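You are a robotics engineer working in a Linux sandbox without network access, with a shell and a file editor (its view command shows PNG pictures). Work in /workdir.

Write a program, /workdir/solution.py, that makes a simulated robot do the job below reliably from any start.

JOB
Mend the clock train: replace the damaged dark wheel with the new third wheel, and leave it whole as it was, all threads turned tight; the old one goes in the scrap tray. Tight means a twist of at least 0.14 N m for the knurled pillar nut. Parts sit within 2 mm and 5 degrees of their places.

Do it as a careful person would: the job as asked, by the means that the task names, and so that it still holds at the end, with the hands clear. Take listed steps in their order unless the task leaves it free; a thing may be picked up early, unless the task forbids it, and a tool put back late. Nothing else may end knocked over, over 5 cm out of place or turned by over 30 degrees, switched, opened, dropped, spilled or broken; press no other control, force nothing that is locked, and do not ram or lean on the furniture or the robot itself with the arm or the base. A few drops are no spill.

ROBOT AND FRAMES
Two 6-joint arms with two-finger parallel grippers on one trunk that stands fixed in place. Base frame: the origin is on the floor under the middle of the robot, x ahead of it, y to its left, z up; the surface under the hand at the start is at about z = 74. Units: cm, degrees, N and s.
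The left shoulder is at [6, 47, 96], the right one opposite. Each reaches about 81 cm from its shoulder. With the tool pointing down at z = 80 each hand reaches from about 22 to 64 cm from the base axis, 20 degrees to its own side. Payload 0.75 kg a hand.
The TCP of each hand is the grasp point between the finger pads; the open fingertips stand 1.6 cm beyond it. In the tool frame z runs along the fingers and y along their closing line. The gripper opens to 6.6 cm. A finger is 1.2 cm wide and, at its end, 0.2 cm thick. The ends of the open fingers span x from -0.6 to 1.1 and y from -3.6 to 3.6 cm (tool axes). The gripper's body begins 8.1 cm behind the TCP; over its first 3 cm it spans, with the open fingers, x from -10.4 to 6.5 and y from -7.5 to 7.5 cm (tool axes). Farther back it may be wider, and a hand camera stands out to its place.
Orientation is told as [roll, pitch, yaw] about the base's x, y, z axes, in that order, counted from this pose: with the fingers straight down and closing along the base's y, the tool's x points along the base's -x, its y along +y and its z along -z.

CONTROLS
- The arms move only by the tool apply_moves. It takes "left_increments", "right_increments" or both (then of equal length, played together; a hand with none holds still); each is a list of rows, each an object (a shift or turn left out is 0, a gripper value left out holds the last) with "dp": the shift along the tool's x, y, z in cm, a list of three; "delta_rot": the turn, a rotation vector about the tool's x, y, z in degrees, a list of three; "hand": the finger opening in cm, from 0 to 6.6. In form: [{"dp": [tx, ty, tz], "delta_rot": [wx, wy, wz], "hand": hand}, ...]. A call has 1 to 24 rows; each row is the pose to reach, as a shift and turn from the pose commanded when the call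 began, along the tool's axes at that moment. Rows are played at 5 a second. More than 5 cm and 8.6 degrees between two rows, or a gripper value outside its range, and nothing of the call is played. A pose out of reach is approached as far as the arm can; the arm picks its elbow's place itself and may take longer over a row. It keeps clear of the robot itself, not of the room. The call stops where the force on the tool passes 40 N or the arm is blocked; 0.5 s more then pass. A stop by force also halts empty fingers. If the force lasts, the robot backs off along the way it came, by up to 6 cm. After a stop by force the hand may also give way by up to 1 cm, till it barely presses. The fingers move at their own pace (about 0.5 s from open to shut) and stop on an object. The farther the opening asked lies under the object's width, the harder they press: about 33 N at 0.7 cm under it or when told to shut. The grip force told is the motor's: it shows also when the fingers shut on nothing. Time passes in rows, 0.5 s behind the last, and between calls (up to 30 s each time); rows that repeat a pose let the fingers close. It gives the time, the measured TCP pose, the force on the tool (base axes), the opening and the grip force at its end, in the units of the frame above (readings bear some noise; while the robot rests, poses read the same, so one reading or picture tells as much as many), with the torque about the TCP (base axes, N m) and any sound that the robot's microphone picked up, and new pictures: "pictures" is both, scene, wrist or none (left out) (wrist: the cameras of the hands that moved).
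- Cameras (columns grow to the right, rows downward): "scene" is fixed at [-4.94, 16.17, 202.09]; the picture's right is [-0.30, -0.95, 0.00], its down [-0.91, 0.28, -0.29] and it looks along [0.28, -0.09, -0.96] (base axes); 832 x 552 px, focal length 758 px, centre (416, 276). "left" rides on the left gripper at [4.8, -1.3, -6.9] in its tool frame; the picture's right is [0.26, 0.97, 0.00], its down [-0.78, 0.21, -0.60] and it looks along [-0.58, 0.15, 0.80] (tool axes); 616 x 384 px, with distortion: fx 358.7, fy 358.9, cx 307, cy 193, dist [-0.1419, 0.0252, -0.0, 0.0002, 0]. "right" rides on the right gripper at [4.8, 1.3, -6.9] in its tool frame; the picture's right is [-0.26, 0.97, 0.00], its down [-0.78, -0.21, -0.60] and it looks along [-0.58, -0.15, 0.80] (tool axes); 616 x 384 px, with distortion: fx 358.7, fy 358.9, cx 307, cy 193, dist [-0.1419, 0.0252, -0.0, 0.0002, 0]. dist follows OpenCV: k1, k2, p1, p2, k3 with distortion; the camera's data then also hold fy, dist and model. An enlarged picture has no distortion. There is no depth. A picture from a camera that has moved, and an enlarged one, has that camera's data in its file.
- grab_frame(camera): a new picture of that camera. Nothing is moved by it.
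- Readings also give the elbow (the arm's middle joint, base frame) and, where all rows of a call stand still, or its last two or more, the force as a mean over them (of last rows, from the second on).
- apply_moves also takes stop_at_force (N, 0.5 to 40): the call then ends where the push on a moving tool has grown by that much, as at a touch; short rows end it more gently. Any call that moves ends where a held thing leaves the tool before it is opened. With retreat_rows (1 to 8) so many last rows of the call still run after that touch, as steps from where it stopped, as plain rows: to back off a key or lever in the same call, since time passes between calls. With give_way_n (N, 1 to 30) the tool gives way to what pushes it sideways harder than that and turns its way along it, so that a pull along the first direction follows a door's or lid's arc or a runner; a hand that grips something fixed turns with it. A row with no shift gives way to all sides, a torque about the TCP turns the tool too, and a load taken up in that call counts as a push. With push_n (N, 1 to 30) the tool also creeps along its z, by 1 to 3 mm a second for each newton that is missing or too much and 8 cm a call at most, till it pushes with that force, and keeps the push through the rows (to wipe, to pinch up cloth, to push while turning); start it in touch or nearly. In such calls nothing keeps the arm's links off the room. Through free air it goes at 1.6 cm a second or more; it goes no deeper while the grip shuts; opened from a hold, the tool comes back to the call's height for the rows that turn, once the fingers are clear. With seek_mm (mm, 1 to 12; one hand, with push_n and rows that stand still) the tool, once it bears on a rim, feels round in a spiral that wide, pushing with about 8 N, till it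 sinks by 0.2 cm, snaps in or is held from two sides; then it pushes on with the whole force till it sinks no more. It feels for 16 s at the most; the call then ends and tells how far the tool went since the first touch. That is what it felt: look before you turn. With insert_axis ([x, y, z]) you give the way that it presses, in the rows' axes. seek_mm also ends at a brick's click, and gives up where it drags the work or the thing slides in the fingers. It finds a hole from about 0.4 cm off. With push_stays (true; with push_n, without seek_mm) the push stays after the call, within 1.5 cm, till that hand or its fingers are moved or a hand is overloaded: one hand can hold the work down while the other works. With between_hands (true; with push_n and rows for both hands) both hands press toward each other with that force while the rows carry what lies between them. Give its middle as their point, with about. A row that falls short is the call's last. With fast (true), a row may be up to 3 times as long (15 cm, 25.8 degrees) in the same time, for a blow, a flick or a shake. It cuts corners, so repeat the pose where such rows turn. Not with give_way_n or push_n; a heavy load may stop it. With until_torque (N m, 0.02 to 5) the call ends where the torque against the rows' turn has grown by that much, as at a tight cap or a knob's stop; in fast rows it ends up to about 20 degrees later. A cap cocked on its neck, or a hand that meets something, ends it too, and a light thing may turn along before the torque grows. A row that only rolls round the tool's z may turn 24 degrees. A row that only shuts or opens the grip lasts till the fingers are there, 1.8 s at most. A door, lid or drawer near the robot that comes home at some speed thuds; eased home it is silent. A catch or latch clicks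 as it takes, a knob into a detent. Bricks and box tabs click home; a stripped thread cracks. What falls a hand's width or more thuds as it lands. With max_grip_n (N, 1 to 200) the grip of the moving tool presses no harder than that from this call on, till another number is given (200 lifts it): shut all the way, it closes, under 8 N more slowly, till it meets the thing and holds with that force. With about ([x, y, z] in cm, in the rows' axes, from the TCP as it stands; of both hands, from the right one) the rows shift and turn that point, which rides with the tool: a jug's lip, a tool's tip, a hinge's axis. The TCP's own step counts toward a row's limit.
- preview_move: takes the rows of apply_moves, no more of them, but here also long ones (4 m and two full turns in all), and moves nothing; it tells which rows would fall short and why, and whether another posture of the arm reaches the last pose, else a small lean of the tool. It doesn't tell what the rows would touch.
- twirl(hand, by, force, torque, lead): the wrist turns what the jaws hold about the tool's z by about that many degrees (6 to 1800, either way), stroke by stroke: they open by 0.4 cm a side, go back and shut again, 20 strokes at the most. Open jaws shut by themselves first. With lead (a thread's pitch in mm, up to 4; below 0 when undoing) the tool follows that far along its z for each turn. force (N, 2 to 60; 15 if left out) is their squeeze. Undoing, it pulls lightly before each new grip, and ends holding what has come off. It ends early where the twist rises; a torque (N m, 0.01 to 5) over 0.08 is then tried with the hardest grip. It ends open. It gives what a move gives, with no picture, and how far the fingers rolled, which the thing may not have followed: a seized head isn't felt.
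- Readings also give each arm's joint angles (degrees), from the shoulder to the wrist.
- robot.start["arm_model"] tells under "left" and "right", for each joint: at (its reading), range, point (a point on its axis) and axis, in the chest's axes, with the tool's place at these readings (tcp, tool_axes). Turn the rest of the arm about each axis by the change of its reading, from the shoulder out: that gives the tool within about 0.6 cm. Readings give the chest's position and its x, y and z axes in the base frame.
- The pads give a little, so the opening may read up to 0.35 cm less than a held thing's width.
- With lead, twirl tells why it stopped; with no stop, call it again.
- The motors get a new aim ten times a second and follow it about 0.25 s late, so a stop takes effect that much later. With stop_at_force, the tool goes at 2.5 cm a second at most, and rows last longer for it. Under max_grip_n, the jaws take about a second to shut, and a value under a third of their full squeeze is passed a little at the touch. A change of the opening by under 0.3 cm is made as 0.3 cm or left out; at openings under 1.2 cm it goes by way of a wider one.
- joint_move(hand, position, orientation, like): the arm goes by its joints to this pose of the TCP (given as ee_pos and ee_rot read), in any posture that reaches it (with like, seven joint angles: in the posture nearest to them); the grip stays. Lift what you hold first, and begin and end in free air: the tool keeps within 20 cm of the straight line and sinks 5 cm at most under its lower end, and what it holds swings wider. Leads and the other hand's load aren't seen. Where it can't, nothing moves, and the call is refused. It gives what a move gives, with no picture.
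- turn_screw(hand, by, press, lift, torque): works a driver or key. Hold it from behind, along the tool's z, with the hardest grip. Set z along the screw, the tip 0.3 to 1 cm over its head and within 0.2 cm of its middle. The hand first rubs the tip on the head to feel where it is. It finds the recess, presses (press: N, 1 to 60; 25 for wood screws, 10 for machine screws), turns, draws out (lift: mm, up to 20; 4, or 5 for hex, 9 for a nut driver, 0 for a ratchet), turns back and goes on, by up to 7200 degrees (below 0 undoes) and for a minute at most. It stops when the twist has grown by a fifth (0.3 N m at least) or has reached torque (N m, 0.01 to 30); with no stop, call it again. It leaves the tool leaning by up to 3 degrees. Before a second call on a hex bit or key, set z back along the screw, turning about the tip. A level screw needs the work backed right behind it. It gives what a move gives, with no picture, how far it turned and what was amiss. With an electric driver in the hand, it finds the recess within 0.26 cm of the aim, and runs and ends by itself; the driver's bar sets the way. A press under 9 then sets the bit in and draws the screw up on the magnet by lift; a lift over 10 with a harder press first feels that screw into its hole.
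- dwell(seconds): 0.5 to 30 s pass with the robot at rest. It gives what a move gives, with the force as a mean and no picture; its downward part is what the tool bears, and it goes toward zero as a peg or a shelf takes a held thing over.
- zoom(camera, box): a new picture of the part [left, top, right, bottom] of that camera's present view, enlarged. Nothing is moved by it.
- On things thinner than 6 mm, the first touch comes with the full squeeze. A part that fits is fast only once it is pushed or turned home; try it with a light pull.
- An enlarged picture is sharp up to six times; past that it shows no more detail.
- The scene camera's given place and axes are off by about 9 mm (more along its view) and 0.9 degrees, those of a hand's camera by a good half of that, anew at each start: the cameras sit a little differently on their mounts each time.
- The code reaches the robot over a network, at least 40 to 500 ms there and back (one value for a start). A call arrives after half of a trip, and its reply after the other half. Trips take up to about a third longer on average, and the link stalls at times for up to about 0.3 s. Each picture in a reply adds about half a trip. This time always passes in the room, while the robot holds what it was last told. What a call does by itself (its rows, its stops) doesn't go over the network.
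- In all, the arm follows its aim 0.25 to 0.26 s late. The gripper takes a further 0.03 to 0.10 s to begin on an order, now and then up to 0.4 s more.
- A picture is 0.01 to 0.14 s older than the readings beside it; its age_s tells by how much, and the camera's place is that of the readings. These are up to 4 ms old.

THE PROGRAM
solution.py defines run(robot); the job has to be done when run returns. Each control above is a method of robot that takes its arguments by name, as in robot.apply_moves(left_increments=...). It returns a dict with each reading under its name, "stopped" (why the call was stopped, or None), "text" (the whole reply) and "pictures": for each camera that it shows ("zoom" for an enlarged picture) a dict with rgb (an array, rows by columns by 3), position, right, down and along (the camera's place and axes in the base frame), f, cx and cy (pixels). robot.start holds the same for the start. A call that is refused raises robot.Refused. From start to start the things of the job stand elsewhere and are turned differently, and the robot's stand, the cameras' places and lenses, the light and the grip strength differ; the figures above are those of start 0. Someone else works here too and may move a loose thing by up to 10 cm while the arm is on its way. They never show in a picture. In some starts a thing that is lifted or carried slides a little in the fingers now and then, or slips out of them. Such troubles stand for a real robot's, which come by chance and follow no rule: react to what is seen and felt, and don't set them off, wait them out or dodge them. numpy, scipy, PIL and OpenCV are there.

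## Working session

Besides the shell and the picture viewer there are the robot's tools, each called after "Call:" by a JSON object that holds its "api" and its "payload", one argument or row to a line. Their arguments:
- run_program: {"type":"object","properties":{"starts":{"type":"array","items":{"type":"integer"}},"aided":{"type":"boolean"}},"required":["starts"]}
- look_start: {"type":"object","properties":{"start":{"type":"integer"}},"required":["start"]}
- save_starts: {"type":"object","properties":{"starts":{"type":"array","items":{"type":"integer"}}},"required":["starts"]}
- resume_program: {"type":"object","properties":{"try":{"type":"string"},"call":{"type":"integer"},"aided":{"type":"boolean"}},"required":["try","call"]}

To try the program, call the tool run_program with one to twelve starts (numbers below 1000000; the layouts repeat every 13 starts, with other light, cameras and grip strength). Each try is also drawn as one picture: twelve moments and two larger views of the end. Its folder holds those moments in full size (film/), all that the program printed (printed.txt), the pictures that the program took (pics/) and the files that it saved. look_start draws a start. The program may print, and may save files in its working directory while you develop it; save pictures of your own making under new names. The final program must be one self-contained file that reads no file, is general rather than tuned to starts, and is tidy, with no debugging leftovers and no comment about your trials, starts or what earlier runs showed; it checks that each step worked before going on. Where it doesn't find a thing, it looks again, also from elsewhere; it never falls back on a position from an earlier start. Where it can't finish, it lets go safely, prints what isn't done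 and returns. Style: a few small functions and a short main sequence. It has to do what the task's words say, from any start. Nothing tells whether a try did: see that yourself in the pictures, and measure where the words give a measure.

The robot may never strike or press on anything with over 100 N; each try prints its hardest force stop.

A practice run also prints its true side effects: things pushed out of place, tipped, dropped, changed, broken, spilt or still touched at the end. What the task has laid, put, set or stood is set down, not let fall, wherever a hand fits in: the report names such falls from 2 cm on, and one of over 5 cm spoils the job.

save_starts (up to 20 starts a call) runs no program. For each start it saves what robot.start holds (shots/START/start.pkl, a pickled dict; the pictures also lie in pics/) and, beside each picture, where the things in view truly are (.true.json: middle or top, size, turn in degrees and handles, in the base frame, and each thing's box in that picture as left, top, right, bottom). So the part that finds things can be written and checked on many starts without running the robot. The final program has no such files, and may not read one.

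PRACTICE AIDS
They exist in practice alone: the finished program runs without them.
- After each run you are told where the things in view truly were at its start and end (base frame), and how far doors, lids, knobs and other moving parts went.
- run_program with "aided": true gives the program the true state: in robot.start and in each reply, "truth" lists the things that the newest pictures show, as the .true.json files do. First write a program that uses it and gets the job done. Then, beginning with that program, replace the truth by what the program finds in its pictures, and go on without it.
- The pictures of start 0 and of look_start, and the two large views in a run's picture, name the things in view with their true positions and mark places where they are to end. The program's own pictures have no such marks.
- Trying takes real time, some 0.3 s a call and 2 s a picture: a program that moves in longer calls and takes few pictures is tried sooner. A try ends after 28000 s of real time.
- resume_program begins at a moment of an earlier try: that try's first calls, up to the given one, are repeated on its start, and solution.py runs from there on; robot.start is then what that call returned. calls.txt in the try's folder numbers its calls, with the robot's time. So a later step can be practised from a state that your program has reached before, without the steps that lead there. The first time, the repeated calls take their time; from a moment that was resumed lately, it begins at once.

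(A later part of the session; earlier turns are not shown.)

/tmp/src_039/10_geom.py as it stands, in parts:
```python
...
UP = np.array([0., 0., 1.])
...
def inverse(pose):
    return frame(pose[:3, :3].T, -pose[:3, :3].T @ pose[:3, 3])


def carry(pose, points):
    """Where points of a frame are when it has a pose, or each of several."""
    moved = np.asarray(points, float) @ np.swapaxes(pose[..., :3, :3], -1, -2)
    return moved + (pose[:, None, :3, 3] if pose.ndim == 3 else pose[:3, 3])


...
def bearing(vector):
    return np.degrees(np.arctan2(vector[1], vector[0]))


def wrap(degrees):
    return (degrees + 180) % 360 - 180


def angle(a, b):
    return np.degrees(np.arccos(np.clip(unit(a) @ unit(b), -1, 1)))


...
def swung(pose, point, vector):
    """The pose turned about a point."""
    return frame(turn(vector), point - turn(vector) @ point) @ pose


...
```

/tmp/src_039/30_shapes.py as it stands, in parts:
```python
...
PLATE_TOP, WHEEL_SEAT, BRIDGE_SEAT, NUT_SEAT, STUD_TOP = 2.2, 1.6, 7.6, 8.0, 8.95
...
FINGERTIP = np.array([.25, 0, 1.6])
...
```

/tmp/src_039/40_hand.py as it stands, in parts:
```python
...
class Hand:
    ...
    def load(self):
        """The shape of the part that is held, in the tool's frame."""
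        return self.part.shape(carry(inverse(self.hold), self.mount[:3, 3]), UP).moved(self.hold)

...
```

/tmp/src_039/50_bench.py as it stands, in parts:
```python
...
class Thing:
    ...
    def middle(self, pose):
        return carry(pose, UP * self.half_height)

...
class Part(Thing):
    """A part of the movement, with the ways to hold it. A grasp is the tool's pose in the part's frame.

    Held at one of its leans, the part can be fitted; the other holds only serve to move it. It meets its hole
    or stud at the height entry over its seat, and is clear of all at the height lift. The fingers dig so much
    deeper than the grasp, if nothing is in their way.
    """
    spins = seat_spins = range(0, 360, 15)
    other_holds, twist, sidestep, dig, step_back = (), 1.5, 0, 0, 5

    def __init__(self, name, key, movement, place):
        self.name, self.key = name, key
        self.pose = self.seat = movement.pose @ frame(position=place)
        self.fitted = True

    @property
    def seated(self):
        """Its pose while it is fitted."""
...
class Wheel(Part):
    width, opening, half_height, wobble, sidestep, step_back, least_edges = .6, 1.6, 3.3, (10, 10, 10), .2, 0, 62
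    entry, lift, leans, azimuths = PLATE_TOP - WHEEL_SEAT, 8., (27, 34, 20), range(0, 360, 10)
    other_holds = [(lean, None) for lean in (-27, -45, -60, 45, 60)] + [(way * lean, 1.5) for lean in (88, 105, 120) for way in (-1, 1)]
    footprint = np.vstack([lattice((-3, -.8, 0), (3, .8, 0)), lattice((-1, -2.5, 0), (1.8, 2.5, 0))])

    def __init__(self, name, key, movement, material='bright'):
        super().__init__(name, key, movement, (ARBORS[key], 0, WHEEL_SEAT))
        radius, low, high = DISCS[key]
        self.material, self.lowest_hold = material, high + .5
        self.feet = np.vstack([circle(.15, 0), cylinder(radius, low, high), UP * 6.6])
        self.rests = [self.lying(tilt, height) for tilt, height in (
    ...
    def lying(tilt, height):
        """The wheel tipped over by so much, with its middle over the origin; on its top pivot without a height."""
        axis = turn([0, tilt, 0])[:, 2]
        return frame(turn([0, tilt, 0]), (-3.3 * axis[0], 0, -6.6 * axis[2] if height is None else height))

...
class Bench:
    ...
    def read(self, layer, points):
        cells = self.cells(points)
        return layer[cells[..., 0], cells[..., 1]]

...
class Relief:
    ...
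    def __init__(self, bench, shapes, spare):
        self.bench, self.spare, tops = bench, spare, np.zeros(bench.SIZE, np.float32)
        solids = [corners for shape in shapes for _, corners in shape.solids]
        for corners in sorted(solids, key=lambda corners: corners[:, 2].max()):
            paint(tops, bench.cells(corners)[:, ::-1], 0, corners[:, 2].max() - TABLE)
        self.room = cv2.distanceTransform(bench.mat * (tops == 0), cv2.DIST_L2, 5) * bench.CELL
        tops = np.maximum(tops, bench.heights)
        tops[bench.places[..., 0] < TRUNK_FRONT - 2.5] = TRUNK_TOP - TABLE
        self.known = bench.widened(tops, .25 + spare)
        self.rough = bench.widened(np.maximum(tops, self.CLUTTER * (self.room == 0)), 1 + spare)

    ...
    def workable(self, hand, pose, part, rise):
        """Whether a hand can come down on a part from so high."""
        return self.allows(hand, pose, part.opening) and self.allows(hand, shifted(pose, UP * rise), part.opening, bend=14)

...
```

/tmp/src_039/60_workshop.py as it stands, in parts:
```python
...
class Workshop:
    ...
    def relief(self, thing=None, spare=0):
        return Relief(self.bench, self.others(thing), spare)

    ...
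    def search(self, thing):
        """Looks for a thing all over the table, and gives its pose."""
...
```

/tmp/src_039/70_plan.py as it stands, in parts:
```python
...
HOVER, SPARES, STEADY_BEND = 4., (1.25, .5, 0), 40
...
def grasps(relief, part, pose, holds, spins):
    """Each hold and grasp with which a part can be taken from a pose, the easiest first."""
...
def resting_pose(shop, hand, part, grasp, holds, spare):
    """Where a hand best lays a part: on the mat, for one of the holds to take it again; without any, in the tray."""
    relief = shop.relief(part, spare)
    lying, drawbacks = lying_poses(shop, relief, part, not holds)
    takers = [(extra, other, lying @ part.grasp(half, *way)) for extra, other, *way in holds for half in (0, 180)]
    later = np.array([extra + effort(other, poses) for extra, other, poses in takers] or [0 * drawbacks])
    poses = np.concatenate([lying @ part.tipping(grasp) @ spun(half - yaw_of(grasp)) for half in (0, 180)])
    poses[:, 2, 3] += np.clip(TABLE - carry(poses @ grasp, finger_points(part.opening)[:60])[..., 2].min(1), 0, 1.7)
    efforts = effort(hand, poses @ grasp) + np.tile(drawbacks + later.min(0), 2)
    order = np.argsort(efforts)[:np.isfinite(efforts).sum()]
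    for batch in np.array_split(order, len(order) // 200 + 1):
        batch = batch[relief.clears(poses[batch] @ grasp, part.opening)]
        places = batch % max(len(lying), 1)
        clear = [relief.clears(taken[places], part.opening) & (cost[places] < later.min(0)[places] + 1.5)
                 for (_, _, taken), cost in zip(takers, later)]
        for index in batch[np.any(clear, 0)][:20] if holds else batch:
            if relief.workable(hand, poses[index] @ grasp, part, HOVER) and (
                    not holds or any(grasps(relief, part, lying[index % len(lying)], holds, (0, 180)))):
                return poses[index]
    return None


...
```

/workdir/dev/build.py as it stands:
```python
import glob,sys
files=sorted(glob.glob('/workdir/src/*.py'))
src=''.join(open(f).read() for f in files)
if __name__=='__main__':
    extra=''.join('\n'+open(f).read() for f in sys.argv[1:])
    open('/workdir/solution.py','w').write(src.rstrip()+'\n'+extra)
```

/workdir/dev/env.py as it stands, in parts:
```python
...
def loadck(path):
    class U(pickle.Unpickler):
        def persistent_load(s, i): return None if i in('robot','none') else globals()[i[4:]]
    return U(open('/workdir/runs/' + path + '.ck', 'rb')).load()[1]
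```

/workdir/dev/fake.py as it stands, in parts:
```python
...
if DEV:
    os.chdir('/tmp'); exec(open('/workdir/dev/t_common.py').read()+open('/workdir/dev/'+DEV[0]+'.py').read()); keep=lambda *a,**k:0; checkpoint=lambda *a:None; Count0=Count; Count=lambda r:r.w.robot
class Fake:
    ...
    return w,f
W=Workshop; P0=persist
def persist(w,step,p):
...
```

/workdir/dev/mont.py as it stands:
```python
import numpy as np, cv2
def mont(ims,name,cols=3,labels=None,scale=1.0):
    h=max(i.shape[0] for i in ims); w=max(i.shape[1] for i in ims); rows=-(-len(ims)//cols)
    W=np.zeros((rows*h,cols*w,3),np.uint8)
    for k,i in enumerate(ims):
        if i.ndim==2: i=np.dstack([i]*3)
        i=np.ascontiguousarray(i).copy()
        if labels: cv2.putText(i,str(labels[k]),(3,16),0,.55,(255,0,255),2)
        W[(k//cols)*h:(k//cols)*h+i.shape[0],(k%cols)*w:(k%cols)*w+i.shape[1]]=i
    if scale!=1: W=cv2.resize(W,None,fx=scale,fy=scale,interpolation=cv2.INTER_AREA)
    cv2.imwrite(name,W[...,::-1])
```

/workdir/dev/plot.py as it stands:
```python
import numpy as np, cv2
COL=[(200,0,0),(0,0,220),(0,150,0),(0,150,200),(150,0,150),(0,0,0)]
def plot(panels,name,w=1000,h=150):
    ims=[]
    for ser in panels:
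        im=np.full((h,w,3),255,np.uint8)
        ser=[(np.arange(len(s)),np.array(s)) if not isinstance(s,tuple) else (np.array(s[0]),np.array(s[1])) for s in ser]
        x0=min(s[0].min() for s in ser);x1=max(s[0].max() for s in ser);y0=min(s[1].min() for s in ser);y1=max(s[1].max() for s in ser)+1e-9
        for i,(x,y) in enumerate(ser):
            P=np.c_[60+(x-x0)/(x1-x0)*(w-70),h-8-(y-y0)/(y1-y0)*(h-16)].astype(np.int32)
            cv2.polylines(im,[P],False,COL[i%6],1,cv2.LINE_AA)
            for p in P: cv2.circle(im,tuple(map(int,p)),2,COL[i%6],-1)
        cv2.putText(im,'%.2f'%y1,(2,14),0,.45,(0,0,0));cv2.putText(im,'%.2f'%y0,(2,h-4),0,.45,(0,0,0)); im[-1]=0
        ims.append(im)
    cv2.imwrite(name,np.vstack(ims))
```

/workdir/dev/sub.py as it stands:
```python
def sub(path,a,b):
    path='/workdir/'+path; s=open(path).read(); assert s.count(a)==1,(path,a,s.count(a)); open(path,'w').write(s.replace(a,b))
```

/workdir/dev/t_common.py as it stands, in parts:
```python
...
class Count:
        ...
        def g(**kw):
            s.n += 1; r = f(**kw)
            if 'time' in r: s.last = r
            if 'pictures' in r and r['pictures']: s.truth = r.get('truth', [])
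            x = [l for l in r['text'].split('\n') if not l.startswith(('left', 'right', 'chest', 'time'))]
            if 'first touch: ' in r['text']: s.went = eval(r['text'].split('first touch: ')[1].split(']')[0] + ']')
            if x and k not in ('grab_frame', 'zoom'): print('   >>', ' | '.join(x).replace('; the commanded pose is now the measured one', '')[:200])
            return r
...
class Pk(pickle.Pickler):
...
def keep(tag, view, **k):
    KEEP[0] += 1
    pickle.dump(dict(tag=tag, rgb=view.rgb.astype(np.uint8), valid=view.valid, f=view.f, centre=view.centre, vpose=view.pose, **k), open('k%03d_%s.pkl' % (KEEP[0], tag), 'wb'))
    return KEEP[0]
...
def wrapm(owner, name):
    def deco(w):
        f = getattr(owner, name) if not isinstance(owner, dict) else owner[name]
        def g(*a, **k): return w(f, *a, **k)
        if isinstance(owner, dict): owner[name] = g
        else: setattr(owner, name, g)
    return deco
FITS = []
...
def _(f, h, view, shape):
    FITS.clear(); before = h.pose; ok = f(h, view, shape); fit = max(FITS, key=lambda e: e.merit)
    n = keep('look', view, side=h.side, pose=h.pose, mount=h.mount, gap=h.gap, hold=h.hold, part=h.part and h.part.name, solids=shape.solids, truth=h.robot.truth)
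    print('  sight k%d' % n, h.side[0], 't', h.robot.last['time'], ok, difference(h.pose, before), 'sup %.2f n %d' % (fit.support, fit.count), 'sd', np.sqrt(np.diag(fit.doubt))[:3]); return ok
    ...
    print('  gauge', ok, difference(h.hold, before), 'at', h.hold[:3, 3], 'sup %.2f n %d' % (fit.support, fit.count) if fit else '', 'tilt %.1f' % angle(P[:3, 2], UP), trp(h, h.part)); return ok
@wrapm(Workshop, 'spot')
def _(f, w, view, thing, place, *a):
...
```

View /tmp/x.png

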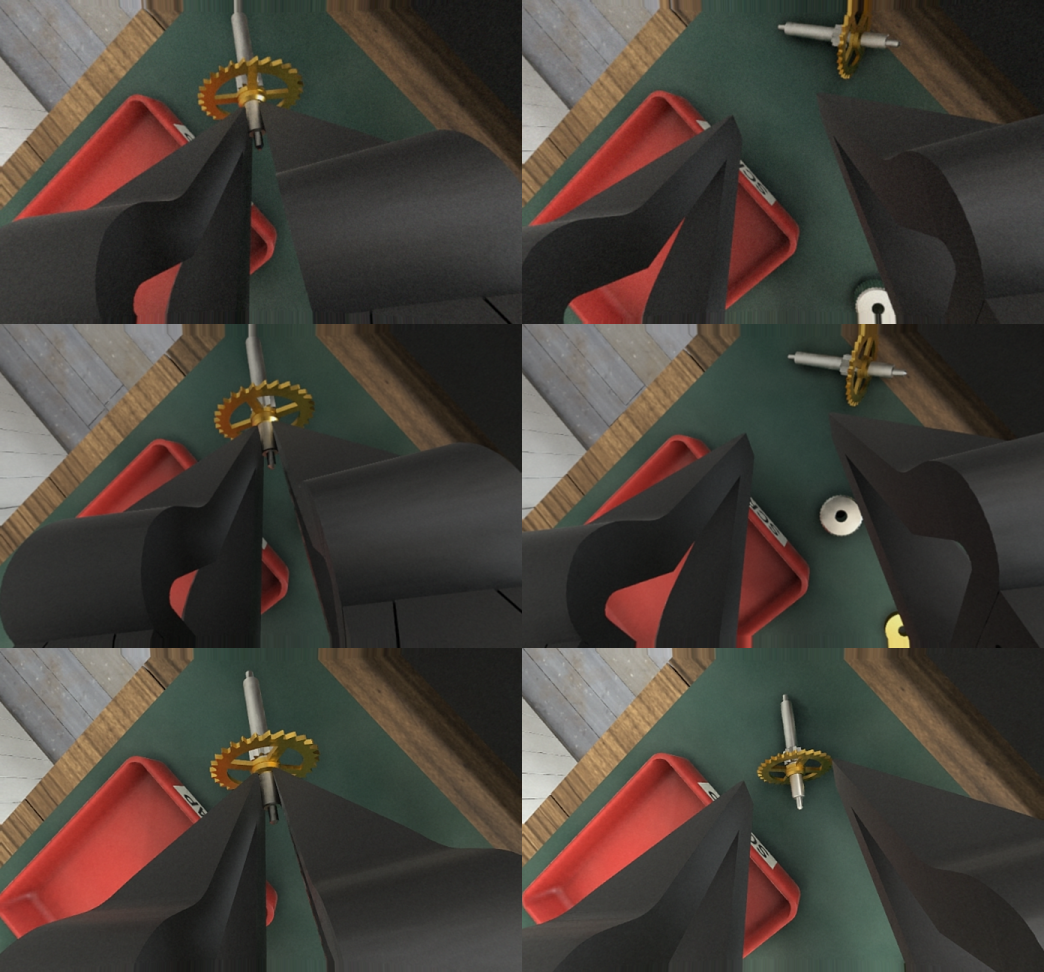

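```bash
cd /workdir; cat >> dev/env.py <<'E'
def plays(d):
    out=[]
    with open(f'/workdir/runs/{d}/plays.pkl','rb') as f:
        try:
            while 1: out.append(pickle.load(f))
        except EOFError: return out
E
cat > dev/rolls.py <<'E'
"""How far laid wheels rolled: python3 dev/rolls.py GLOB"""
exec(open('/workdir/dev/env.py').read())
import re
for d in sorted(glob.glob('/workdir/runs/'+sys.argv[1]+'_start*')):
    r=d.split('/')[-1]; P=plays(r); L=open(d+'/log.txt').read().split('\n'); out=[]
    for i,p in enumerate(P):
        if p['who'][:2]==['relax','let_go'] and 'wheel' in (P[i-1]['part'] or '') and 'dam' not in P[i-1]['part'] and P[i-1]['who'][1]=='sink' and carry(p['p1'],FINGERTIP)[2]<78.5:
            W=p['p1']@P[i-1]['hold']; g=P[i+1]
            k=[j for j,l in enumerate(L) if l.startswith('  sight') and float(l.split(' t ')[1].split()[0])>p['t']]
            m=k and re.search(r'(True|False) .* az (\S+) tilt (\S+)',L[k[0]+1])
            if m: out.append('%s roll %4.0f tilt %.0f>%s%s dz %.2f dy %.2f Fz %.0f'%(P[i-1]['part'][:3],wrap(float(m[2])-bearing(W[:3,2])),angle(W[:3,2],UP),m[3],'' if m[1]=='True' else '?',(g['p1']-g['p0'])[2,3],(g['p1']-g['p0'])[:3,3]@g['p0'][:3,1],P[i-1]['F1'][2]))
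    print(r,' | '.join(out))
E
python3 dev/rolls.py '03[019]'
```

```text
030_start30 esc roll    0 tilt 71>73 dz 0.09 dy 0.14 Fz 6
030_start31 
030_start32 esc roll    0 tilt 70>73 dz -0.05 dy -0.03 Fz 6
030_start33 esc roll   -0 tilt 71>73 dz 0.11 dy 0.02 Fz 7
030_start34 
030_start35 esc roll   -0 tilt 70>73 dz -0.05 dy -0.03 Fz 7
030_start36 esc roll   -1 tilt 70>73 dz -0.01 dy 0.08 Fz 5 | new roll   64 tilt 60>62 dz -0.07 dy 0.04 Fz 5 | new roll    1 tilt 60>62 dz -0.00 dy 0.00 Fz 6
030_start37 esc roll   10 tilt 71>124 dz -0.06 dy 0.05 Fz 7
030_start38 esc roll   -0 tilt 70>72 dz -0.02 dy -0.01 Fz 8 | new roll  -10 tilt 60>61 dz -0.00 dy 0.16 Fz 8
030_start39 esc roll  -62 tilt 70>72 dz -0.02 dy 0.01 Fz 8 | new roll    2 tilt 59>61 dz 0.00 dy 0.00 Fz 8 | esc roll   26 tilt 91>73 dz -0.01 dy 0.01 Fz 4
030_start41 esc roll   -6 tilt 70>119 dz 0.02 dy -0.00 Fz 10 | new roll   -9 tilt 59>62 dz -0.18 dy -0.01 Fz 10
030_start42 
031_start22 esc roll    1 tilt 70>73 dz -0.07 dy 0.02 Fz 8
031_start34 esc roll   -5 tilt 70>119 dz 0.03 dy -0.07 Fz 6 | new roll   -4 tilt 59>61 dz -0.12 dy -0.01 Fz 4
031_start35 esc roll    0 tilt 70>73 dz -0.04 dy -0.02 Fz 7
031_start41 esc roll   -0 tilt 70>73 dz -0.03 dy 0.01 Fz 4 | new roll  -64 tilt 60>60? dz -0.06 dy 0.17 Fz 5
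031_start42 esc roll  -24 tilt 70>131 dz 0.21 dy 0.05 Fz 6
031_start43 
031_start44 esc roll    0 tilt 70>73 dz -0.03 dy -0.02 Fz 8
031_start46 esc roll   -0 tilt 71>73 dz 0.02 dy -0.01 Fz 6
031_start47 esc roll   -0 tilt 70>73 dz -0.10 dy -0.07 Fz 4 | new roll  -52 tilt 60>37? dz 0.04 dy 0.08 Fz 6
031_start49 esc roll   -1 tilt 70>72 dz -0.08 dy 0.01 Fz 9 | new roll   -7 tilt 60>62 dz 0.05 dy 0.04 Fz 5 | new roll   -1 tilt 60>62 dz 0.02 dy 0.04 Fz 10
031_start54 
031_start55 esc roll   -0 tilt 70>74 dz -0.01 dy -0.11 Fz 7
039_start31 esc roll   60 tilt 70>72 dz -0.04 dy -0.03 Fz 9
039_start38 esc roll -106 tilt 70>73 dz 0.01 dy 0.00 Fz 9 | new roll   -2 tilt 60>62 dz -0.00 dy 0.02 Fz 5
039_start39 esc roll   -6 tilt 70>76 dz 0.01 dy -0.05 Fz 8 | new roll  -26 tilt 59>47? dz -0.00 dy 0.06 Fz 7 | new roll   24 tilt 59>61 dz 0.02 dy 0.04 Fz 8 | esc roll   -0 tilt 70>75 dz 0.01 dy 0.00 Fz 8 | esc roll  168 tilt 70>86 dz -0.00 dy -0.01 Fz 8 | esc roll  -15 tilt 70>75 dz -0.01 dy -0.04 Fz 11 | esc roll    3 tilt 70>75 dz 0.01 dy -0.02 Fz 8 | esc roll  180 tilt 70>86 dz -0.01 dy -0.04 Fz 8 | esc roll    1 tilt 70>74 dz -0.01 dy -0.05 Fz 6 | esc roll  -52 tilt 70>74? dz 0.01 dy -0.01 Fz 11 | esc roll  169 tilt 70>86 dz 0.03 dy 0.02 Fz 9 | esc roll  169 tilt 70>84 dz -0.01 dy -0.02 Fz 10 | esc roll -180 tilt 70>85 dz 0.01 dy -0.00 Fz 5 | esc roll -178 tilt 70>85 dz 0.01 dy 0.04 Fz 8 | esc roll  -57 tilt 70>74? dz 0.00 dy -0.01 Fz 7 | esc roll   13 tilt 70>74 dz -0.00 dy 0.00 Fz 9
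039_start41 esc roll   -0 tilt 70>73 dz -0.07 dy 0.01 Fz 6 | new roll  -72 tilt 60>49? dz 0.00 dy 0.03 Fz 10 | new roll  -14 tilt 60>61 dz -0.16 dy -0.12 Fz 9
039_start43 esc roll   -0 tilt 70>73 dz 0.05 dy 0.08 Fz 6 | esc roll    2 tilt 70>73 dz -0.06 dy 0.09 Fz 8
039_start47 esc roll    0 tilt 70>73 dz -0.00 dy -0.01 Fz 6 | new roll   10 tilt 60>62 dz 0.01 dy -0.04 Fz 7
039_start54 esc roll   -6 tilt 70>121 dz 0.04 dy -0.01 Fz 7 | new roll   -3 tilt 60>60 dz -0.03 dy -0.04 Fz 4 | esc roll   -2 tilt 71>73 dz 0.01 dy 0.00 Fz 9 | esc roll   -1 tilt 70>73 dz 0.01 dy 0.00 Fz 6 | esc roll  175 tilt 70>77 dz 0.01 dy -0.00 Fz 5
039_start55 esc roll   -0 tilt 70>73 dz 0.00 dy -0.03 Fz 6
039_start56 esc roll   -0 tilt 70>72 dz 0.06 dy 0.00 Fz 6
039_start57 esc roll   -3 tilt 70>73 dz 0.01 dy -0.01 Fz 6 | new roll -128 tilt 59>123 dz 0.00 dy -0.02 Fz 5 | esc roll   12 tilt 71>73 dz -0.02 dy 0.02 Fz 5 | esc roll   37 tilt 70>72 dz 0.01 dy 0.04 Fz 6 | esc roll    0 tilt 71>64 dz 0.00 dy 0.01 Fz 4
039_start58 esc roll -105 tilt 71>75 dz 0.00 dy -0.01 Fz 5 | new roll   -1 tilt 60>60 dz 0.01 dy -0.01 Fz 5 | esc roll  -12 tilt 71>73 dz 0.01 dy -0.04 Fz 7 | esc roll   -1 tilt 71>72 dz 0.02 dy 0.02 Fz 6
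039_start59 esc roll   -5 tilt 70>122 dz 0.01 dy -0.00 Fz 8
```

```bash
cd /workdir; awk '/== fit escape/{f=1} f' runs/039_start39/log.txt | grep -v 'spare .* None' | cut -c1-150 | head -52; echo; awk '/== fit new/{f=1} /== fit esc/{f=0} f' runs/039_start58/log.txt | grep -v -e 'spare .* None' -e settle -e stay| cut -c1-170 | head -24
```

```text
== fit escape wheel t 517.4 20:42
  rest l spare 0.5 [25.5  23.   75.24] tool tilt 10 slack 24.5 cpu 0.1
  sight k60 l t 527.2 True [ 0.07  0.01 -0.12 -0.13 -0.33  0.02] sup 1.00 n 35 sd [0.17 0.11 0.15]
  spot k61 escape wheel True [25.4  22.68 75.51] az -21 tilt 73 sup 0.85 n 110 cpu 0.7
  settle True [0.05 0.   0.09] [-0.39 -0.4  -0.09] dt 0.0
  sight k62 l t 536.4 False [ 0.   -0.   -0.   -0.01  0.01 -0.  ] sup 0.00 n 0 sd [0.16 0.15 0.16]
  gauge True [ 0.14 -0.09 -0.16  0.43  0.59 -0.64] at [ 5.06 -0.09  3.99] sup 0.82 n 110 tilt 70.8 err(tool) [0.08 0.03 0.32] tilt 68
  rest l spare 0.5 [25.5  23.   75.24] tool tilt 10 slack 24.7 cpu 0.1
  sight k63 l t 539.0 False [ 0. -0. -0. -0.  0. -0.] sup 0.00 n 0 sd [0.17 0.15 0.17]
  sight k64 l t 550.4 False [ 0. -0. -0. -0.  0. -0.] sup 1.00 n 7 sd [0.16 0.12 0.15]
  spot k65 escape wheel True [25.62 22.95 75.47] az -15 tilt 75 sup 0.79 n 101 cpu 0.7
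  rest l spare 0.5 [25.5  23.   75.24] tool tilt 10 slack 24.5 cpu 0.1
  sight k66 l t 554.0 False [ 0.   -0.   -0.   -0.01  0.   -0.  ] sup 1.00 n 19 sd [0.17 0.12 0.16]
  spot k67 escape wheel True [27.4  22.44 75.58] az 165 tilt 85 sup 0.43 n 79 cpu 0.7
  settle True [0.03 0.11 0.02] [ 0.28  0.14 -0.06] dt 1.0
  sight k68 l t 564.2 False [ 0. -0. -0. -0.  0. -0.] sup 0.00 n 0 sd [0.17 0.16 0.17]
  gauge True [ 0.07 -0.06 -0.07  0.28 -0.61 -0.53] at [ 4.94 -0.06  4.12] sup 0.85 n 113 tilt 69.1 err(tool) [0.11 0.05 0.25] tilt 67
  rest l spare 0.5 [25.5  23.   75.24] tool tilt 11 slack 24.1 cpu 0.1
  sight k69 l t 566.8 False [ 0. -0. -0. -0.  0. -0.] sup 0.00 n 0 sd [0.17 0.16 0.17]
  sight k70 l t 576.7 False [ 0. -0. -0. -0.  0. -0.] sup 1.00 n 3 sd [0.17 0.13 0.16]
  spot k71 escape wheel True [26.84 21.3  75.55] az 153 tilt 86 sup 0.53 n 89 cpu 0.7
  rest l spare 0.5 [25.5  23.   75.24] tool tilt 10 slack 24.5 cpu 0.1
  sight k72 l t 580.4 True [-0.06  0.02  0.02  0.02  0.03  0.03] sup 0.96 n 78 sd [0.1  0.1  0.12]
  spot k73 escape wheel True [26.8  21.36 75.6 ] az 154 tilt 84 sup 0.45 n 82 cpu 0.7
  settle True [-0.06  0.04 -0.04] [-0.04 -0.05  0.13] dt 1.1
  sight k74 l t 591.9 False [ 0.02 -0.01 -0.01 -0.01 -0.01 -0.01] sup 0.00 n 0 sd [0.15 0.15 0.16]
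  gauge True [-0.08 -0.04 -0.04  0.19 -1.43 -0.37] at [ 4.94 -0.04  4.01] sup 0.89 n 120 tilt 68.6 err(tool) [-0.02  0.07  0.28] tilt 66
  rest l spare 0.5 [25.5  23.   75.24] tool tilt 12 slack 24.1 cpu 0.1
  sight k75 l t 594.4 False [ 0. -0. -0. -0. -0. -0.] sup 0.00 n 0 sd [0.16 0.15 0.16]
  sight k76 l t 604.4 False [ 0. -0. -0. -0. -0. -0.] sup 1.00 n 3 sd [0.16 0.13 0.16]
  spot k77 escape wheel True [25.21 22.11 75.26] az -30 tilt 75 sup 0.76 n 91 cpu 0.7
  rest l spare 0.5 [25.5  23.   75.24] tool tilt 10 slack 24.5 cpu 0.1
  sight k78 l t 608.0 True [-0.03  0.03  0.02  0.03 -0.    0.04] sup 0.98 n 87 sd [0.1  0.09 0.11]
  spot k79 escape wheel True [25.2  22.11 75.52] az -29 tilt 74 sup 0.77 n 102 cpu 0.7
  settle True [-0.01 -0.03 -0.04] [-0.12  0.    0.39] dt 1.0
  sight k80 l t 618.7 False [ 0.01 -0.01 -0.01 -0.01 -0.   -0.02] sup 0.00 n 0 sd [0.15 0.15 0.16]
  gauge True [ 0.01 -0.02 -0.08  0.11 -0.5  -0.19] at [ 5.03 -0.02  3.96] sup 0.88 n 119 tilt 69.8 err(tool) [ 0.   -0.01  0.29] tilt 67
  rest l spare 0.5 [25.5  23.   75.24] tool tilt 11 slack 24.3 cpu 0.1
  sight k81 l t 621.3 False [ 0. -0. -0. -0. -0. -0.] sup 0.00 n 0 sd [0.16 0.15 0.16]
  sight k82 l t 631.2 False [ 0. -0. -0. -0. -0. -0.] sup 1.00 n 2 sd [0.16 0.13 0.16]
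  spot k83 escape wheel True [25.46 23.11 75.45] az -12 tilt 75 sup 0.82 n 107 cpu 0.7
  rest l spare 0.5 [25.5  23.   75.24] tool tilt 10 slack 24.5 cpu 0.1
  sight k84 l t 634.9 False [ 0. -0. -0. -0. -0. -0.] sup 1.00 n 6 sd [0.16 0.12 0.15]
  spot k85 escape wheel True [27.29 22.68 75.38] az 168 tilt 82 sup 0.37 n 67 cpu 0.7
  settle True [ 0.05  0.05 -0.01] [-0.01 -0.1   0.23] dt 1.0
  sight k86 l t 645.2 False [ 0. -0. -0. -0. -0. -0.] sup 0.00 n 0 sd [0.16 0.16 0.16]
  gauge True [-0.01 -0.04 -0.06  0.18 -0.74 -0.37] at [ 5.04 -0.04  4.04] sup 0.87 n 117 tilt 69.9 err(tool) [-0.02  0.03  0.27] tilt 67
  rest l spare 0.5 [25.5  23.   75.24] tool tilt 11 slack 24.2 cpu 0.1
  sight k87 l t 647.7 False [ 0. -0. -0. -0. -0. -0.] sup 0.00 n 0 sd [0.16 0.16 0.16]
  sight k88 l t 657.5 False [ 0. -0. -0. -0. -0. -0.] sup 1.00 n 2 sd [0.16 0.13 0.16]
  spot k89 escape wheel True [27.2  22.38 75.56] az 165 tilt 86 sup 0.48 n 90 cpu 0.7
  rest l spare 0.5 [25.5  23.   75.24] tool tilt 10 slack 24.5 cpu 0.1

== fit new wheel t 349.6 20:34
  sight k33 r t 356.9 True [ 0.03  0.09 -0.    0.27  0.41 -0.48] sup 0.85 n 122 sd [0.03 0.15 0.09]
  spot k34 new wheel True [48.43  5.63 76.27] az 97 tilt 119 sup 0.59 n 119 cpu 0.8
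  sight k35 r t 368.2 True [-0.    0.   -0.03  0.01 -0.02  0.16] sup 0.54 n 48 sd [0.07 0.16 0.12]
  gauge True [ 0.09  0.06 -0.15 -0.53 -0.5   0.31] at [2.62 0.06 5.28] sup 0.80 n 140 tilt 59.7 err(tool) [ 0.26 -0.13  0.39] tilt 59
CHECKPOINT held5 call 175 t 368.2
  sight k36 r t 373.8 True [-0.34  0.11 -0.18  0.09  0.35  0.65] sup 0.90 n 142 sd [0.03 0.05 0.04]
  gauge True [-0.1  -0.05  0.04  0.43 -1.19 -0.33] at [2.52 0.01 5.32] sup 0.72 n 123 tilt 0.6 err(tool) [ 0.14 -0.01  0.23] tilt 0
  sight k37 r t 377.6 True [ 0.03  0.03  0.05  0.49 -0.11 -0.19] sup 0.84 n 134 sd [0.04 0.03 0.02]
  gauge False [0. 0. 0. 0. 0. 0.] at [2.52 0.01 5.32] sup 0.18 n 31 tilt 0.4 err(tool) [0.08 0.01 0.11] tilt 1
 PECK k38 aim [0. 0. 0.] is [-0.35  0.3   0.77] rise 0.77 err(tool) [ 0.13 -0.04  0.12] tilt 2
  sight k39 r t 392.9 True [ 0.01 -0.02  0.   -0.05  0.01 -0.01] sup 0.80 n 123 sd [0.04 0.03 0.02]
  gauge False [0. 0. 0. 0. 0. 0.] at [2.52 0.01 5.32] sup 0.17 n 30 tilt 0.3 err(tool) [0.14 0.02 0.14] tilt 3
 PECK k40 aim [ 0.02 -0.12  0.17] is [-0.18  0.08  0.76] rise 0.58 err(tool) [0.2  0.03 0.07] tilt 3
  sight k41 r t 403.2 True [ 0.02 -0.01  0.02  0.01 -0.01  0.02] sup 0.83 n 116 sd [0.04 0.04 0.02]
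  gauge False [0. 0. 0. 0. 0. 0.] at [2.52 0.01 5.32] sup 0.21 n 37 tilt 0.3 err(tool) [0.19 0.02 0.03] tilt 3
 PECK k42 aim [-0.01 -0.01  0.17] is [-0.25  0.15  0.76] rise 0.59 err(tool) [0.17 0.07 0.1 ] tilt 3
  sight k43 r t 413.6 True [-0.01 -0.   -0.   -0.02  0.03  0.05] sup 0.88 n 129 sd [0.05 0.03 0.02]
  gauge False [0. 0. 0. 0. 0. 0.] at [2.52 0.01 5.32] sup 0.16 n 27 tilt 0.1 err(tool) [0.18 0.03 0.11] tilt 4
 PECK k44 aim [ 0.05 -0.24  0.17] is [-0.12 -0.05  0.77] rise 0.60 err(tool) [0.17 0.07 0.1 ] tilt 3
  sight k45 r t 425.1 True [ 0.    0.02  0.    0.03 -0.01  0.04] sup 0.81 n 124 sd [0.04 0.03 0.02]
  gauge False [0. 0. 0. 0. 0. 0.] at [2.52 0.01 5.32] sup 0.17 n 31 tilt 0.2 err(tool) [0.23 0.05 0.11] tilt 4
 PECK k46 aim [-0.1  -0.15  0.17] is [-0.38  0.05  0.78] rise 0.60 err(tool) [0.26 0.05 0.07] tilt 4
  sight k47 r t 436.2 True [-0.06  0.   -0.03 -0.1   0.07  0.02] sup 0.84 n 129 sd [0.04 0.03 0.02]
```

```bash
cd /workdir; cat > /tmp/d4.py <<'E'
exec(open('/workdir/dev/env.py').read())
for r,ck,i,t0,t1 in (('039_start58','held5',5,374,404),('039_start47','held3',3,505,545)):
    w=loadck(r+'/'+ck); part=w.parts[i]; print(r)
    for p in plays(r):
        if t0<=p['t']<t1: print('  ',p['t'],p['who'][:2],'pivot',carry(inverse(part.seat),(p['p1']@p['hold'])[:3,3]),'F',p['F1'],'lag',(p['aim1']-p['q1'])[:3],'dq',(p['q1']-p['q0'])[:3])
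E
python3 /tmp/d4.py | cut -c1-170 | head -60
```

```text
039_start58
   376.5 ['line', 'line_up'] pivot [-0.09 -0.01  1.29] F [-2.5 -4.4 -0.3] lag [ 0.22 -0.93 -0.57] dq [ 0.29  0.85 -1.26]
   377.6 ['settle', 'line_up'] pivot [-0.1   0.04  1.11] F [ 0.9 -0.7  1.4] lag [-0.04 -0.72 -0.34] dq [0.02 0.24 0.03]
   379.3 ['settle', 'line_up'] pivot [ 0.05 -0.14  1.02] F [ 0.9  0.3 -1. ] lag [-0.05 -1.61 -0.25] dq [ 0.03  0.05 -0.06]
   380.2 ['settle', 'line_up'] pivot [ 0.02 -0.13  1.03] F [-1.1 -0.5 -1.1] lag [-0.   -1.55 -0.32] dq [-0.02 -0.02  0.01]
   381.2 ['settle', 'line_up'] pivot [ 0.07 -0.04  1.07] F [-0.8  0.7 -1.3] lag [-0.02 -1.53 -0.34] dq [-0.   -0.03  0.03]
   382.2 ['settle', 'line_up'] pivot [ 0.08 -0.02  1.08] F [-0.1 -0.3 -0.2] lag [-0.03 -1.59 -0.23] dq [ 0.01  0.03 -0.08]
   383.1 ['line', 'sink'] pivot [0.12 0.05 0.69] F [0.2 2.3 1. ] lag [-0.32 -0.58 -0.44] dq [-0.04  0.01  0.97]
   384.3 ['line', 'sink'] pivot [-0.18  0.11  0.78] F [-0.2  0.1  0.5] lag [ 0.07 -0.74 -0.56] dq [-0.    0.37 -0.92]
   385.5 ['line', 'sink'] pivot [-0.25  0.16  0.78] F [-0.3  0.1  4.8] lag [-0.05 -0.39  0.17] dq [ 0.08 -0.14  0.44]
   386.8 ['line', 'sink'] pivot [-0.27  0.17  0.77] F [-1.8 -2.6  3.8] lag [-0.27 -0.31 -0.09] dq [-0.05  0.13 -0.31]
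   388.4 ['line', 'sink'] pivot [-0.35  0.3   0.77] F [-0.9  1.6  6.8] lag [-0.13 -0.07  0.4 ] dq [ 0.03 -0.02  0.2 ]
   390.2 ['line', 'find_holes'] pivot [-0.63  0.44  1.47] F [ 2.   3.6 -1.8] lag [ 0.01 -2.28 -0.31] dq [-0.04 -0.39 -0.65]
   391.7 ['line', 'line_up'] pivot [ 0.05 -0.04  1.38] F [ 3.4  5.4 -2. ] lag [ 0.35 -2.62  0.59] dq [ 0.01 -0.28  0.27]
   392.9 ['settle', 'line_up'] pivot [ 0.09 -0.07  1.28] F [ 1.7  1.3 -0.1] lag [ 0.01 -1.55  0.33] dq [-0.04 -0.06  0.33]
   394.4 ['settle', 'line_up'] pivot [ 0.06 -0.12  1.26] F [-0.4 -0.4  0. ] lag [-0.03 -1.62 -0.25] dq [ 0.01  0.01 -0.  ]
   395.4 ['line', 'sink'] pivot [ 0.1  -0.09  0.74] F [-0.3  0.7  2.7] lag [ 0.35 -0.78 -0.2 ] dq [0.05 0.25 0.73]
   396.5 ['line', 'sink'] pivot [-0.01 -0.05  0.74] F [-2.5 -4.6  0.8] lag [ 0.26 -0.91 -0.66] dq [ 0.08  0.34 -0.63]
   397.7 ['line', 'sink'] pivot [-0.08 -0.01  0.76] F [-0.2  0.9  5.8] lag [-0.16 -0.65  0.45] dq [ 0.01 -0.05  0.11]
   398.9 ['line', 'sink'] pivot [-0.18  0.08  0.76] F [0.1 0.4 9.2] lag [-0.14 -0.47  0.47] dq [-0.    0.03  0.05]
   400.2 ['line', 'find_holes'] pivot [-0.47  0.22  1.58] F [ 2.   3.6 -2.1] lag [ 0.01 -2.24 -0.69] dq [-0.04 -0.67 -0.3 ]
   402.0 ['line', 'line_up'] pivot [-0.09  0.24  1.49] F [-3.3 -4.2 -0.5] lag [-0.1  -0.92 -0.59] dq [-0.3   0.19 -0.47]
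   403.2 ['settle', 'line_up'] pivot [0.11 0.16 1.24] F [2.2 2.1 0.1] lag [ 0.53 -1.62  0.42] dq [-0.01  0.01  0.48]
039_start47
   505.6 ['line', 'insert'] pivot [ 0.28 -0.06  1.76] F [0.8 0.8 1.1] lag [-0.15 -0.34 -0.17] dq [-0.    7.15  2.61]
   508.4 ['line', 'line_up'] pivot [ 0.09 -0.09  1.32] F [-1.7 -2.6  0.9] lag [-0.33 -0.21 -1.03] dq [-0.01  0.77 -0.28]
   509.6 ['settle', 'line_up'] pivot [-0.16 -0.07  1.13] F [-1.   0.3  0.9] lag [-0.21 -0.24 -0.46] dq [-0.22  0.23 -0.07]
   511.3 ['settle', 'line_up'] pivot [0.18 0.02 1.1 ] F [-0.9 -1.9 -1.7] lag [ 0.04 -1.07 -0.47] dq [-0.01 -0.   -0.06]
   512.4 ['settle', 'line_up'] pivot [ 0.06 -0.    1.13] F [-0.8  0.2 -0.4] lag [-0.02 -1.06 -0.6 ] dq [ 0.05 -0.01  0.07]
   513.5 ['settle', 'line_up'] pivot [ 0.04 -0.    1.14] F [-0.4 -0.5 -0.5] lag [ 0.03 -1.08 -0.5 ] dq [-0.    0.01 -0.04]
   514.5 ['line', 'sink'] pivot [-0.16 -0.03  0.87] F [-1.6 -1.5  1.5] lag [ 0.35 -0.19 -0.87] dq [0.01 0.41 0.02]
   515.8 ['line', 'sink'] pivot [-0.08  0.04  0.62] F [-1.6 -1.4  2.6] lag [ 0.24 -0.33 -0.5 ] dq [ 0.1   0.43 -0.05]
   517.2 ['line', 'sink'] pivot [-0.19  0.05  0.61] F [-1.7 -0.7  7. ] lag [-0.25 -0.13  0.01] dq [-0.03  0.07 -0.06]
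   518.5 ['line', 'find_holes'] pivot [-0.24  0.15  1.17] F [-0.4  0.2 -2.2] lag [ 0.02 -1.94 -0.65] dq [ 0.   -0.51 -0.38]
   520.3 ['line', 'line_up'] pivot [-0.08 -0.06  1.35] F [ 1.8  3.  -1.1] lag [-0.   -1.83 -0.03] dq [-0.01 -0.54  0.22]
   521.5 ['settle', 'line_up'] pivot [-0.11 -0.09  1.14] F [0.5 0.1 1. ] lag [ 0.04 -0.15 -0.58] dq [-0.01  0.27  0.07]
   523.2 ['settle', 'line_up'] pivot [-0.07 -0.08  1.06] F [ 0.3  1.3 -0.6] lag [ 0.01 -1.12 -0.57] dq [0.02 0.08 0.06]
   524.2 ['settle', 'line_up'] pivot [-0.07 -0.08  1.07] F [0.9 0.6 0.2] lag [ 0.03 -1.03 -0.51] dq [-0.   -0.01 -0.  ]
   525.2 ['settle', 'line_up'] pivot [-0.07 -0.07  1.07] F [ 1.1  0.8 -0.5] lag [ 0.04 -1.03 -0.53] dq [-0.01 -0.01  0.02]
   526.3 ['settle', 'line_up'] pivot [-0.07 -0.07  1.08] F [ 0.4  0.6 -1.9] lag [ 0.03 -1.03 -0.51] dq [-0.   -0.01 -0.  ]
   527.3 ['line', 'sink'] pivot [0.05 0.12 0.79] F [-0.8 -0.3  0.6] lag [ 0.03 -0.32 -0.2 ] dq [-0.    0.44  0.11]
   528.5 ['line', 'sink'] pivot [-0.    0.02  0.67] F [-1.5 -2.4  2.4] lag [-0.   -0.29 -0.66] dq [ 0.03  0.24 -0.28]
   529.8 ['line', 'sink'] pivot [-0.13  0.2   0.67] F [0.4 0.3 5.5] lag [-0.09 -0.13  0.09] dq [-0.03  0.12  0.08]
   531.2 ['line', 'find_holes'] pivot [-0.08  0.28  1.14] F [-0.1 -0.8 -2.6] lag [-0.02 -1.82 -0.96] dq [ 0.04 -0.56 -0.05]
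   533.0 ['line', 'line_up'] pivot [-0.03  0.1   1.25] F [-0.4  0.3 -2.2] lag [-0.33 -1.97 -0.86] dq [-0.1  -0.29 -0.11]
   534.3 ['settle', 'line_up'] pivot [-0.06  0.09  1.09] F [-0.8 -1.   0.7] lag [ 0.02 -0.27 -0.44] dq [ 0.01  0.28 -0.07]
   535.9 ['line', 'sink'] pivot [-0.03  0.13  0.77] F [0.7 0.3 0.2] lag [-0.21 -0.33 -0.13] dq [-0.14  0.27  0.27]
   537.2 ['line', 'sink'] pivot [-0.06  0.15  0.69] F [0.4 0.2 3.7] lag [ 0.24 -0.19 -0.1 ] dq [0.02 0.14 0.03]
   538.4 ['line', 'sink'] pivot [-0.12  0.2   0.68] F [-0.5 -0.7  5.4] lag [ 0.06  0.07 -0.18] dq [-0.    0.03  0.08]
   539.8 ['line', 'find_holes'] pivot [-0.13  0.27  1.14] F [-0.8  0.3 -2.1] lag [ 0.02 -1.93 -0.75] dq [ 0.   -0.47 -0.25]
   541.6 ['line', 'line_up'] pivot [ 0.02 -0.11  1.39] F [ 2.2  2.8 -2.4] lag [-0.   -2.01  0.11] dq [ 0.6  -0.36  0.03]
   543.0 ['settle', 'line_up'] pivot [ 0.1  -0.16  1.12] F [-0.3  0.9  0.1] lag [-0.41 -1.03 -0.25] dq [-0.2  -0.07  0.56]
   544.9 ['settle', 'line_up'] pivot [ 0.16 -0.17  1.1 ] F [-1.3 -0.1 -0.4] lag [-0.03 -1.07 -0.58] dq [-0.01 -0.02  0.04]
```

```bash
cd /workdir; cat > /tmp/e6.py <<'E'
exec(open('dev/sub.py').read())
B='src/50_bench.py'; P='src/70_plan.py'
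sub(B,"self.CLUTTER * (self.room == 0)","self.CLUTTER * (bench.mat == 0)")
sub(P,'''            if relief.workable(hand, poses[index] @ grasp, part, HOVER) and (
                    not holds or any(grasps(relief, part, lying[index % len(lying)], holds, (0, 180)))):
''','''            rest = lying[index % len(lying)]
            rolled = [swung(rest, rest[:3, 3], UP * roll) for roll in {0, part.roll * spare, -part.roll * spare}]
            if relief.workable(hand, poses[index] @ grasp, part, HOVER) and (
                    not holds or all(any(grasps(relief, part, pose, holds, (0, 180))) for pose in rolled)):
''')
sub(B,"    other_holds, twist, sidestep, dig, step_back = (), 1.5, 0, 0, 5\n","    other_holds, twist, sidestep, dig, step_back, roll = (), 1.5, 0, 0, 5, 0\n")
sub(B,"    entry, lift, leans, azimuths = PLATE_TOP - WHEEL_SEAT, 8., (27, 34, 20), range(0, 360, 10)\n","    entry, lift, leans, azimuths, roll = PLATE_TOP - WHEEL_SEAT, 8., (27, 34, 20), range(0, 360, 10), 12\n")
sub('dev/fake.py',"W=Workshop; P0=persist","""R0=resting_pose; SP=[]
def resting_pose(w,h,part,g,holds,spare):
    p=R0(w,h,part,g,holds,spare)
    if p is not None and isinstance(part,Wheel) and holds and h.part: out.append('<%s %.2f %.0f,%.0f az%.0f>'%(part.name[:3],spare,*part.middle(p)[:2],bearing(p[:3,2])))
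    return p
W=Workshop; P0=persist""")
s=open('dev/t_common.py').read()
s=s.replace("""fit = max(FITS, key=lambda e: e.merit)
    n = keep('spot'""","""fit = LOCATED[0]
    n = keep('spot'""").replace("@wrapm(Workshop, 'spot')","""LOCATED = [None]
@wrapm(globals(), 'locate')
def _(f, *a): LOCATED[0] = f(*a); return LOCATED[0]
@wrapm(Workshop, 'spot')""")
open('dev/t_common.py','w').write(s)
E
python3 /tmp/e6.py; cat > dev/f13.sh <<'E'
cd /workdir; python3 dev/fake.py 0 1 2 3 4 5 6 > /tmp/f1.txt 2>&1 & python3 dev/fake.py 7 8 9 10 11 12 > /tmp/f2.txt 2>&1; wait; cat /tmp/f1.txt /tmp/f2.txt | cut -c1-230
E
bash dev/f13.sh
```

```text
0 sim 605 calls 264 cpu 18 l83(-24,-12,-142) r89(16,-12,148) l27(1,-11,0) <esc 0.50 24,23 az0> l24(-20,-14,51) -38 <new 1.25 48,17 az120> l56 l29 l31 r110 l109
1 sim 583 calls 250 cpu 18 l83(-17,10,-144) r88(16,10,-166) l27(1,-11,0) <esc 0.50 26,-18 az15> r31(21,-14,4) -33 r30 r28 l37 r109 l109
2 sim 755 calls 345 cpu 15 r170(-2,-13,-34) r82(17,-15,-136) r22(4,-15,15) <esc 0.50 26,-18 az45> r23(23,-15,39) -33 <new 1.25 48,6 az-120> r63 r29 r32 r104 r191
3 sim 713 calls 326 cpu 14 r155(-4,-13,-40) r83(16,9,-168) r22(10,-14,-0) <esc 0.50 24,-19 az45> r24(24,-13,-0) -33 r30 r29 r32 r104 r198
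4 sim 592 calls 253 cpu 16 l82(-16,9,-131) r88(17,-9,-152) l27(8,-12,-15) <esc 0.50 33,-19 az105> l27(24,-7,135) -42 l28 r34 l38 r109 l109
5 sim 571 calls 248 cpu 17 l84(-18,10,-150) r89(17,-12,156) r23(-1,-11,-0) <esc 0.50 24,-31 az14> r25(23,-14,10) -34 l28 r33 r32 r105 l110
6 sim 591 calls 253 cpu 18 l83(-19,11,-159) r88(17,10,-168) l27(-5,-10,15) <esc 0.50 48,-4 az-90> r33(8,9,-141) -36 r30 r32 l37 r109 l109
7 sim 681 calls 292 cpu 16 r142(13,-10,-68) r82(20,-10,-150) r23(10,-15,-0) <esc 0.50 24,-20 az45> r24(24,-14,-0) -34 r36 r29 r32 r104 r171
8 sim 724 calls 309 cpu 17 r141(-10,-12,-54) r83(16,-14,178) r21(2,-11,-15) <esc 0.50 40,0 az165> r28(-4,-16,-161) -36 <new 0.50 50,8 az-150> r68 r35 r31 r104 r172
9 sim 707 calls 303 cpu 15 r156(15,-9,-65) r82(21,-8,-153) r22(-1,-16,-0) <esc 0.50 28,-13 az45> r24(14,-14,-0) -34 r38 r29 r32 r104 r182
10 sim 762 calls 347 cpu 16 r171(-3,-13,-36) r82(17,-14,-139) r22(4,-16,-0) <esc 0.50 24,-16 az45> r23(23,-14,-0) -33 <new 1.25 48,8 az-135> r71 r29 r32 r104 r191
11 sim 632 calls 265 cpu 19 l81(-17,-14,-116) r89(17,9,178) l27(1,-12,0) <esc 0.50 26,28 az-15> l25(-23,-15,36) -37 l33 l29 l32 r109 l163
12 sim 595 calls 262 cpu 18 l83(-21,10,-144) r89(22,9,133) l26(1,-11,-0) <esc 0.50 26,17 az-75> l24(-14,-14,-24) -37 <new 1.25 26,28 az-0> l49 l29 l32 r109 l109
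```

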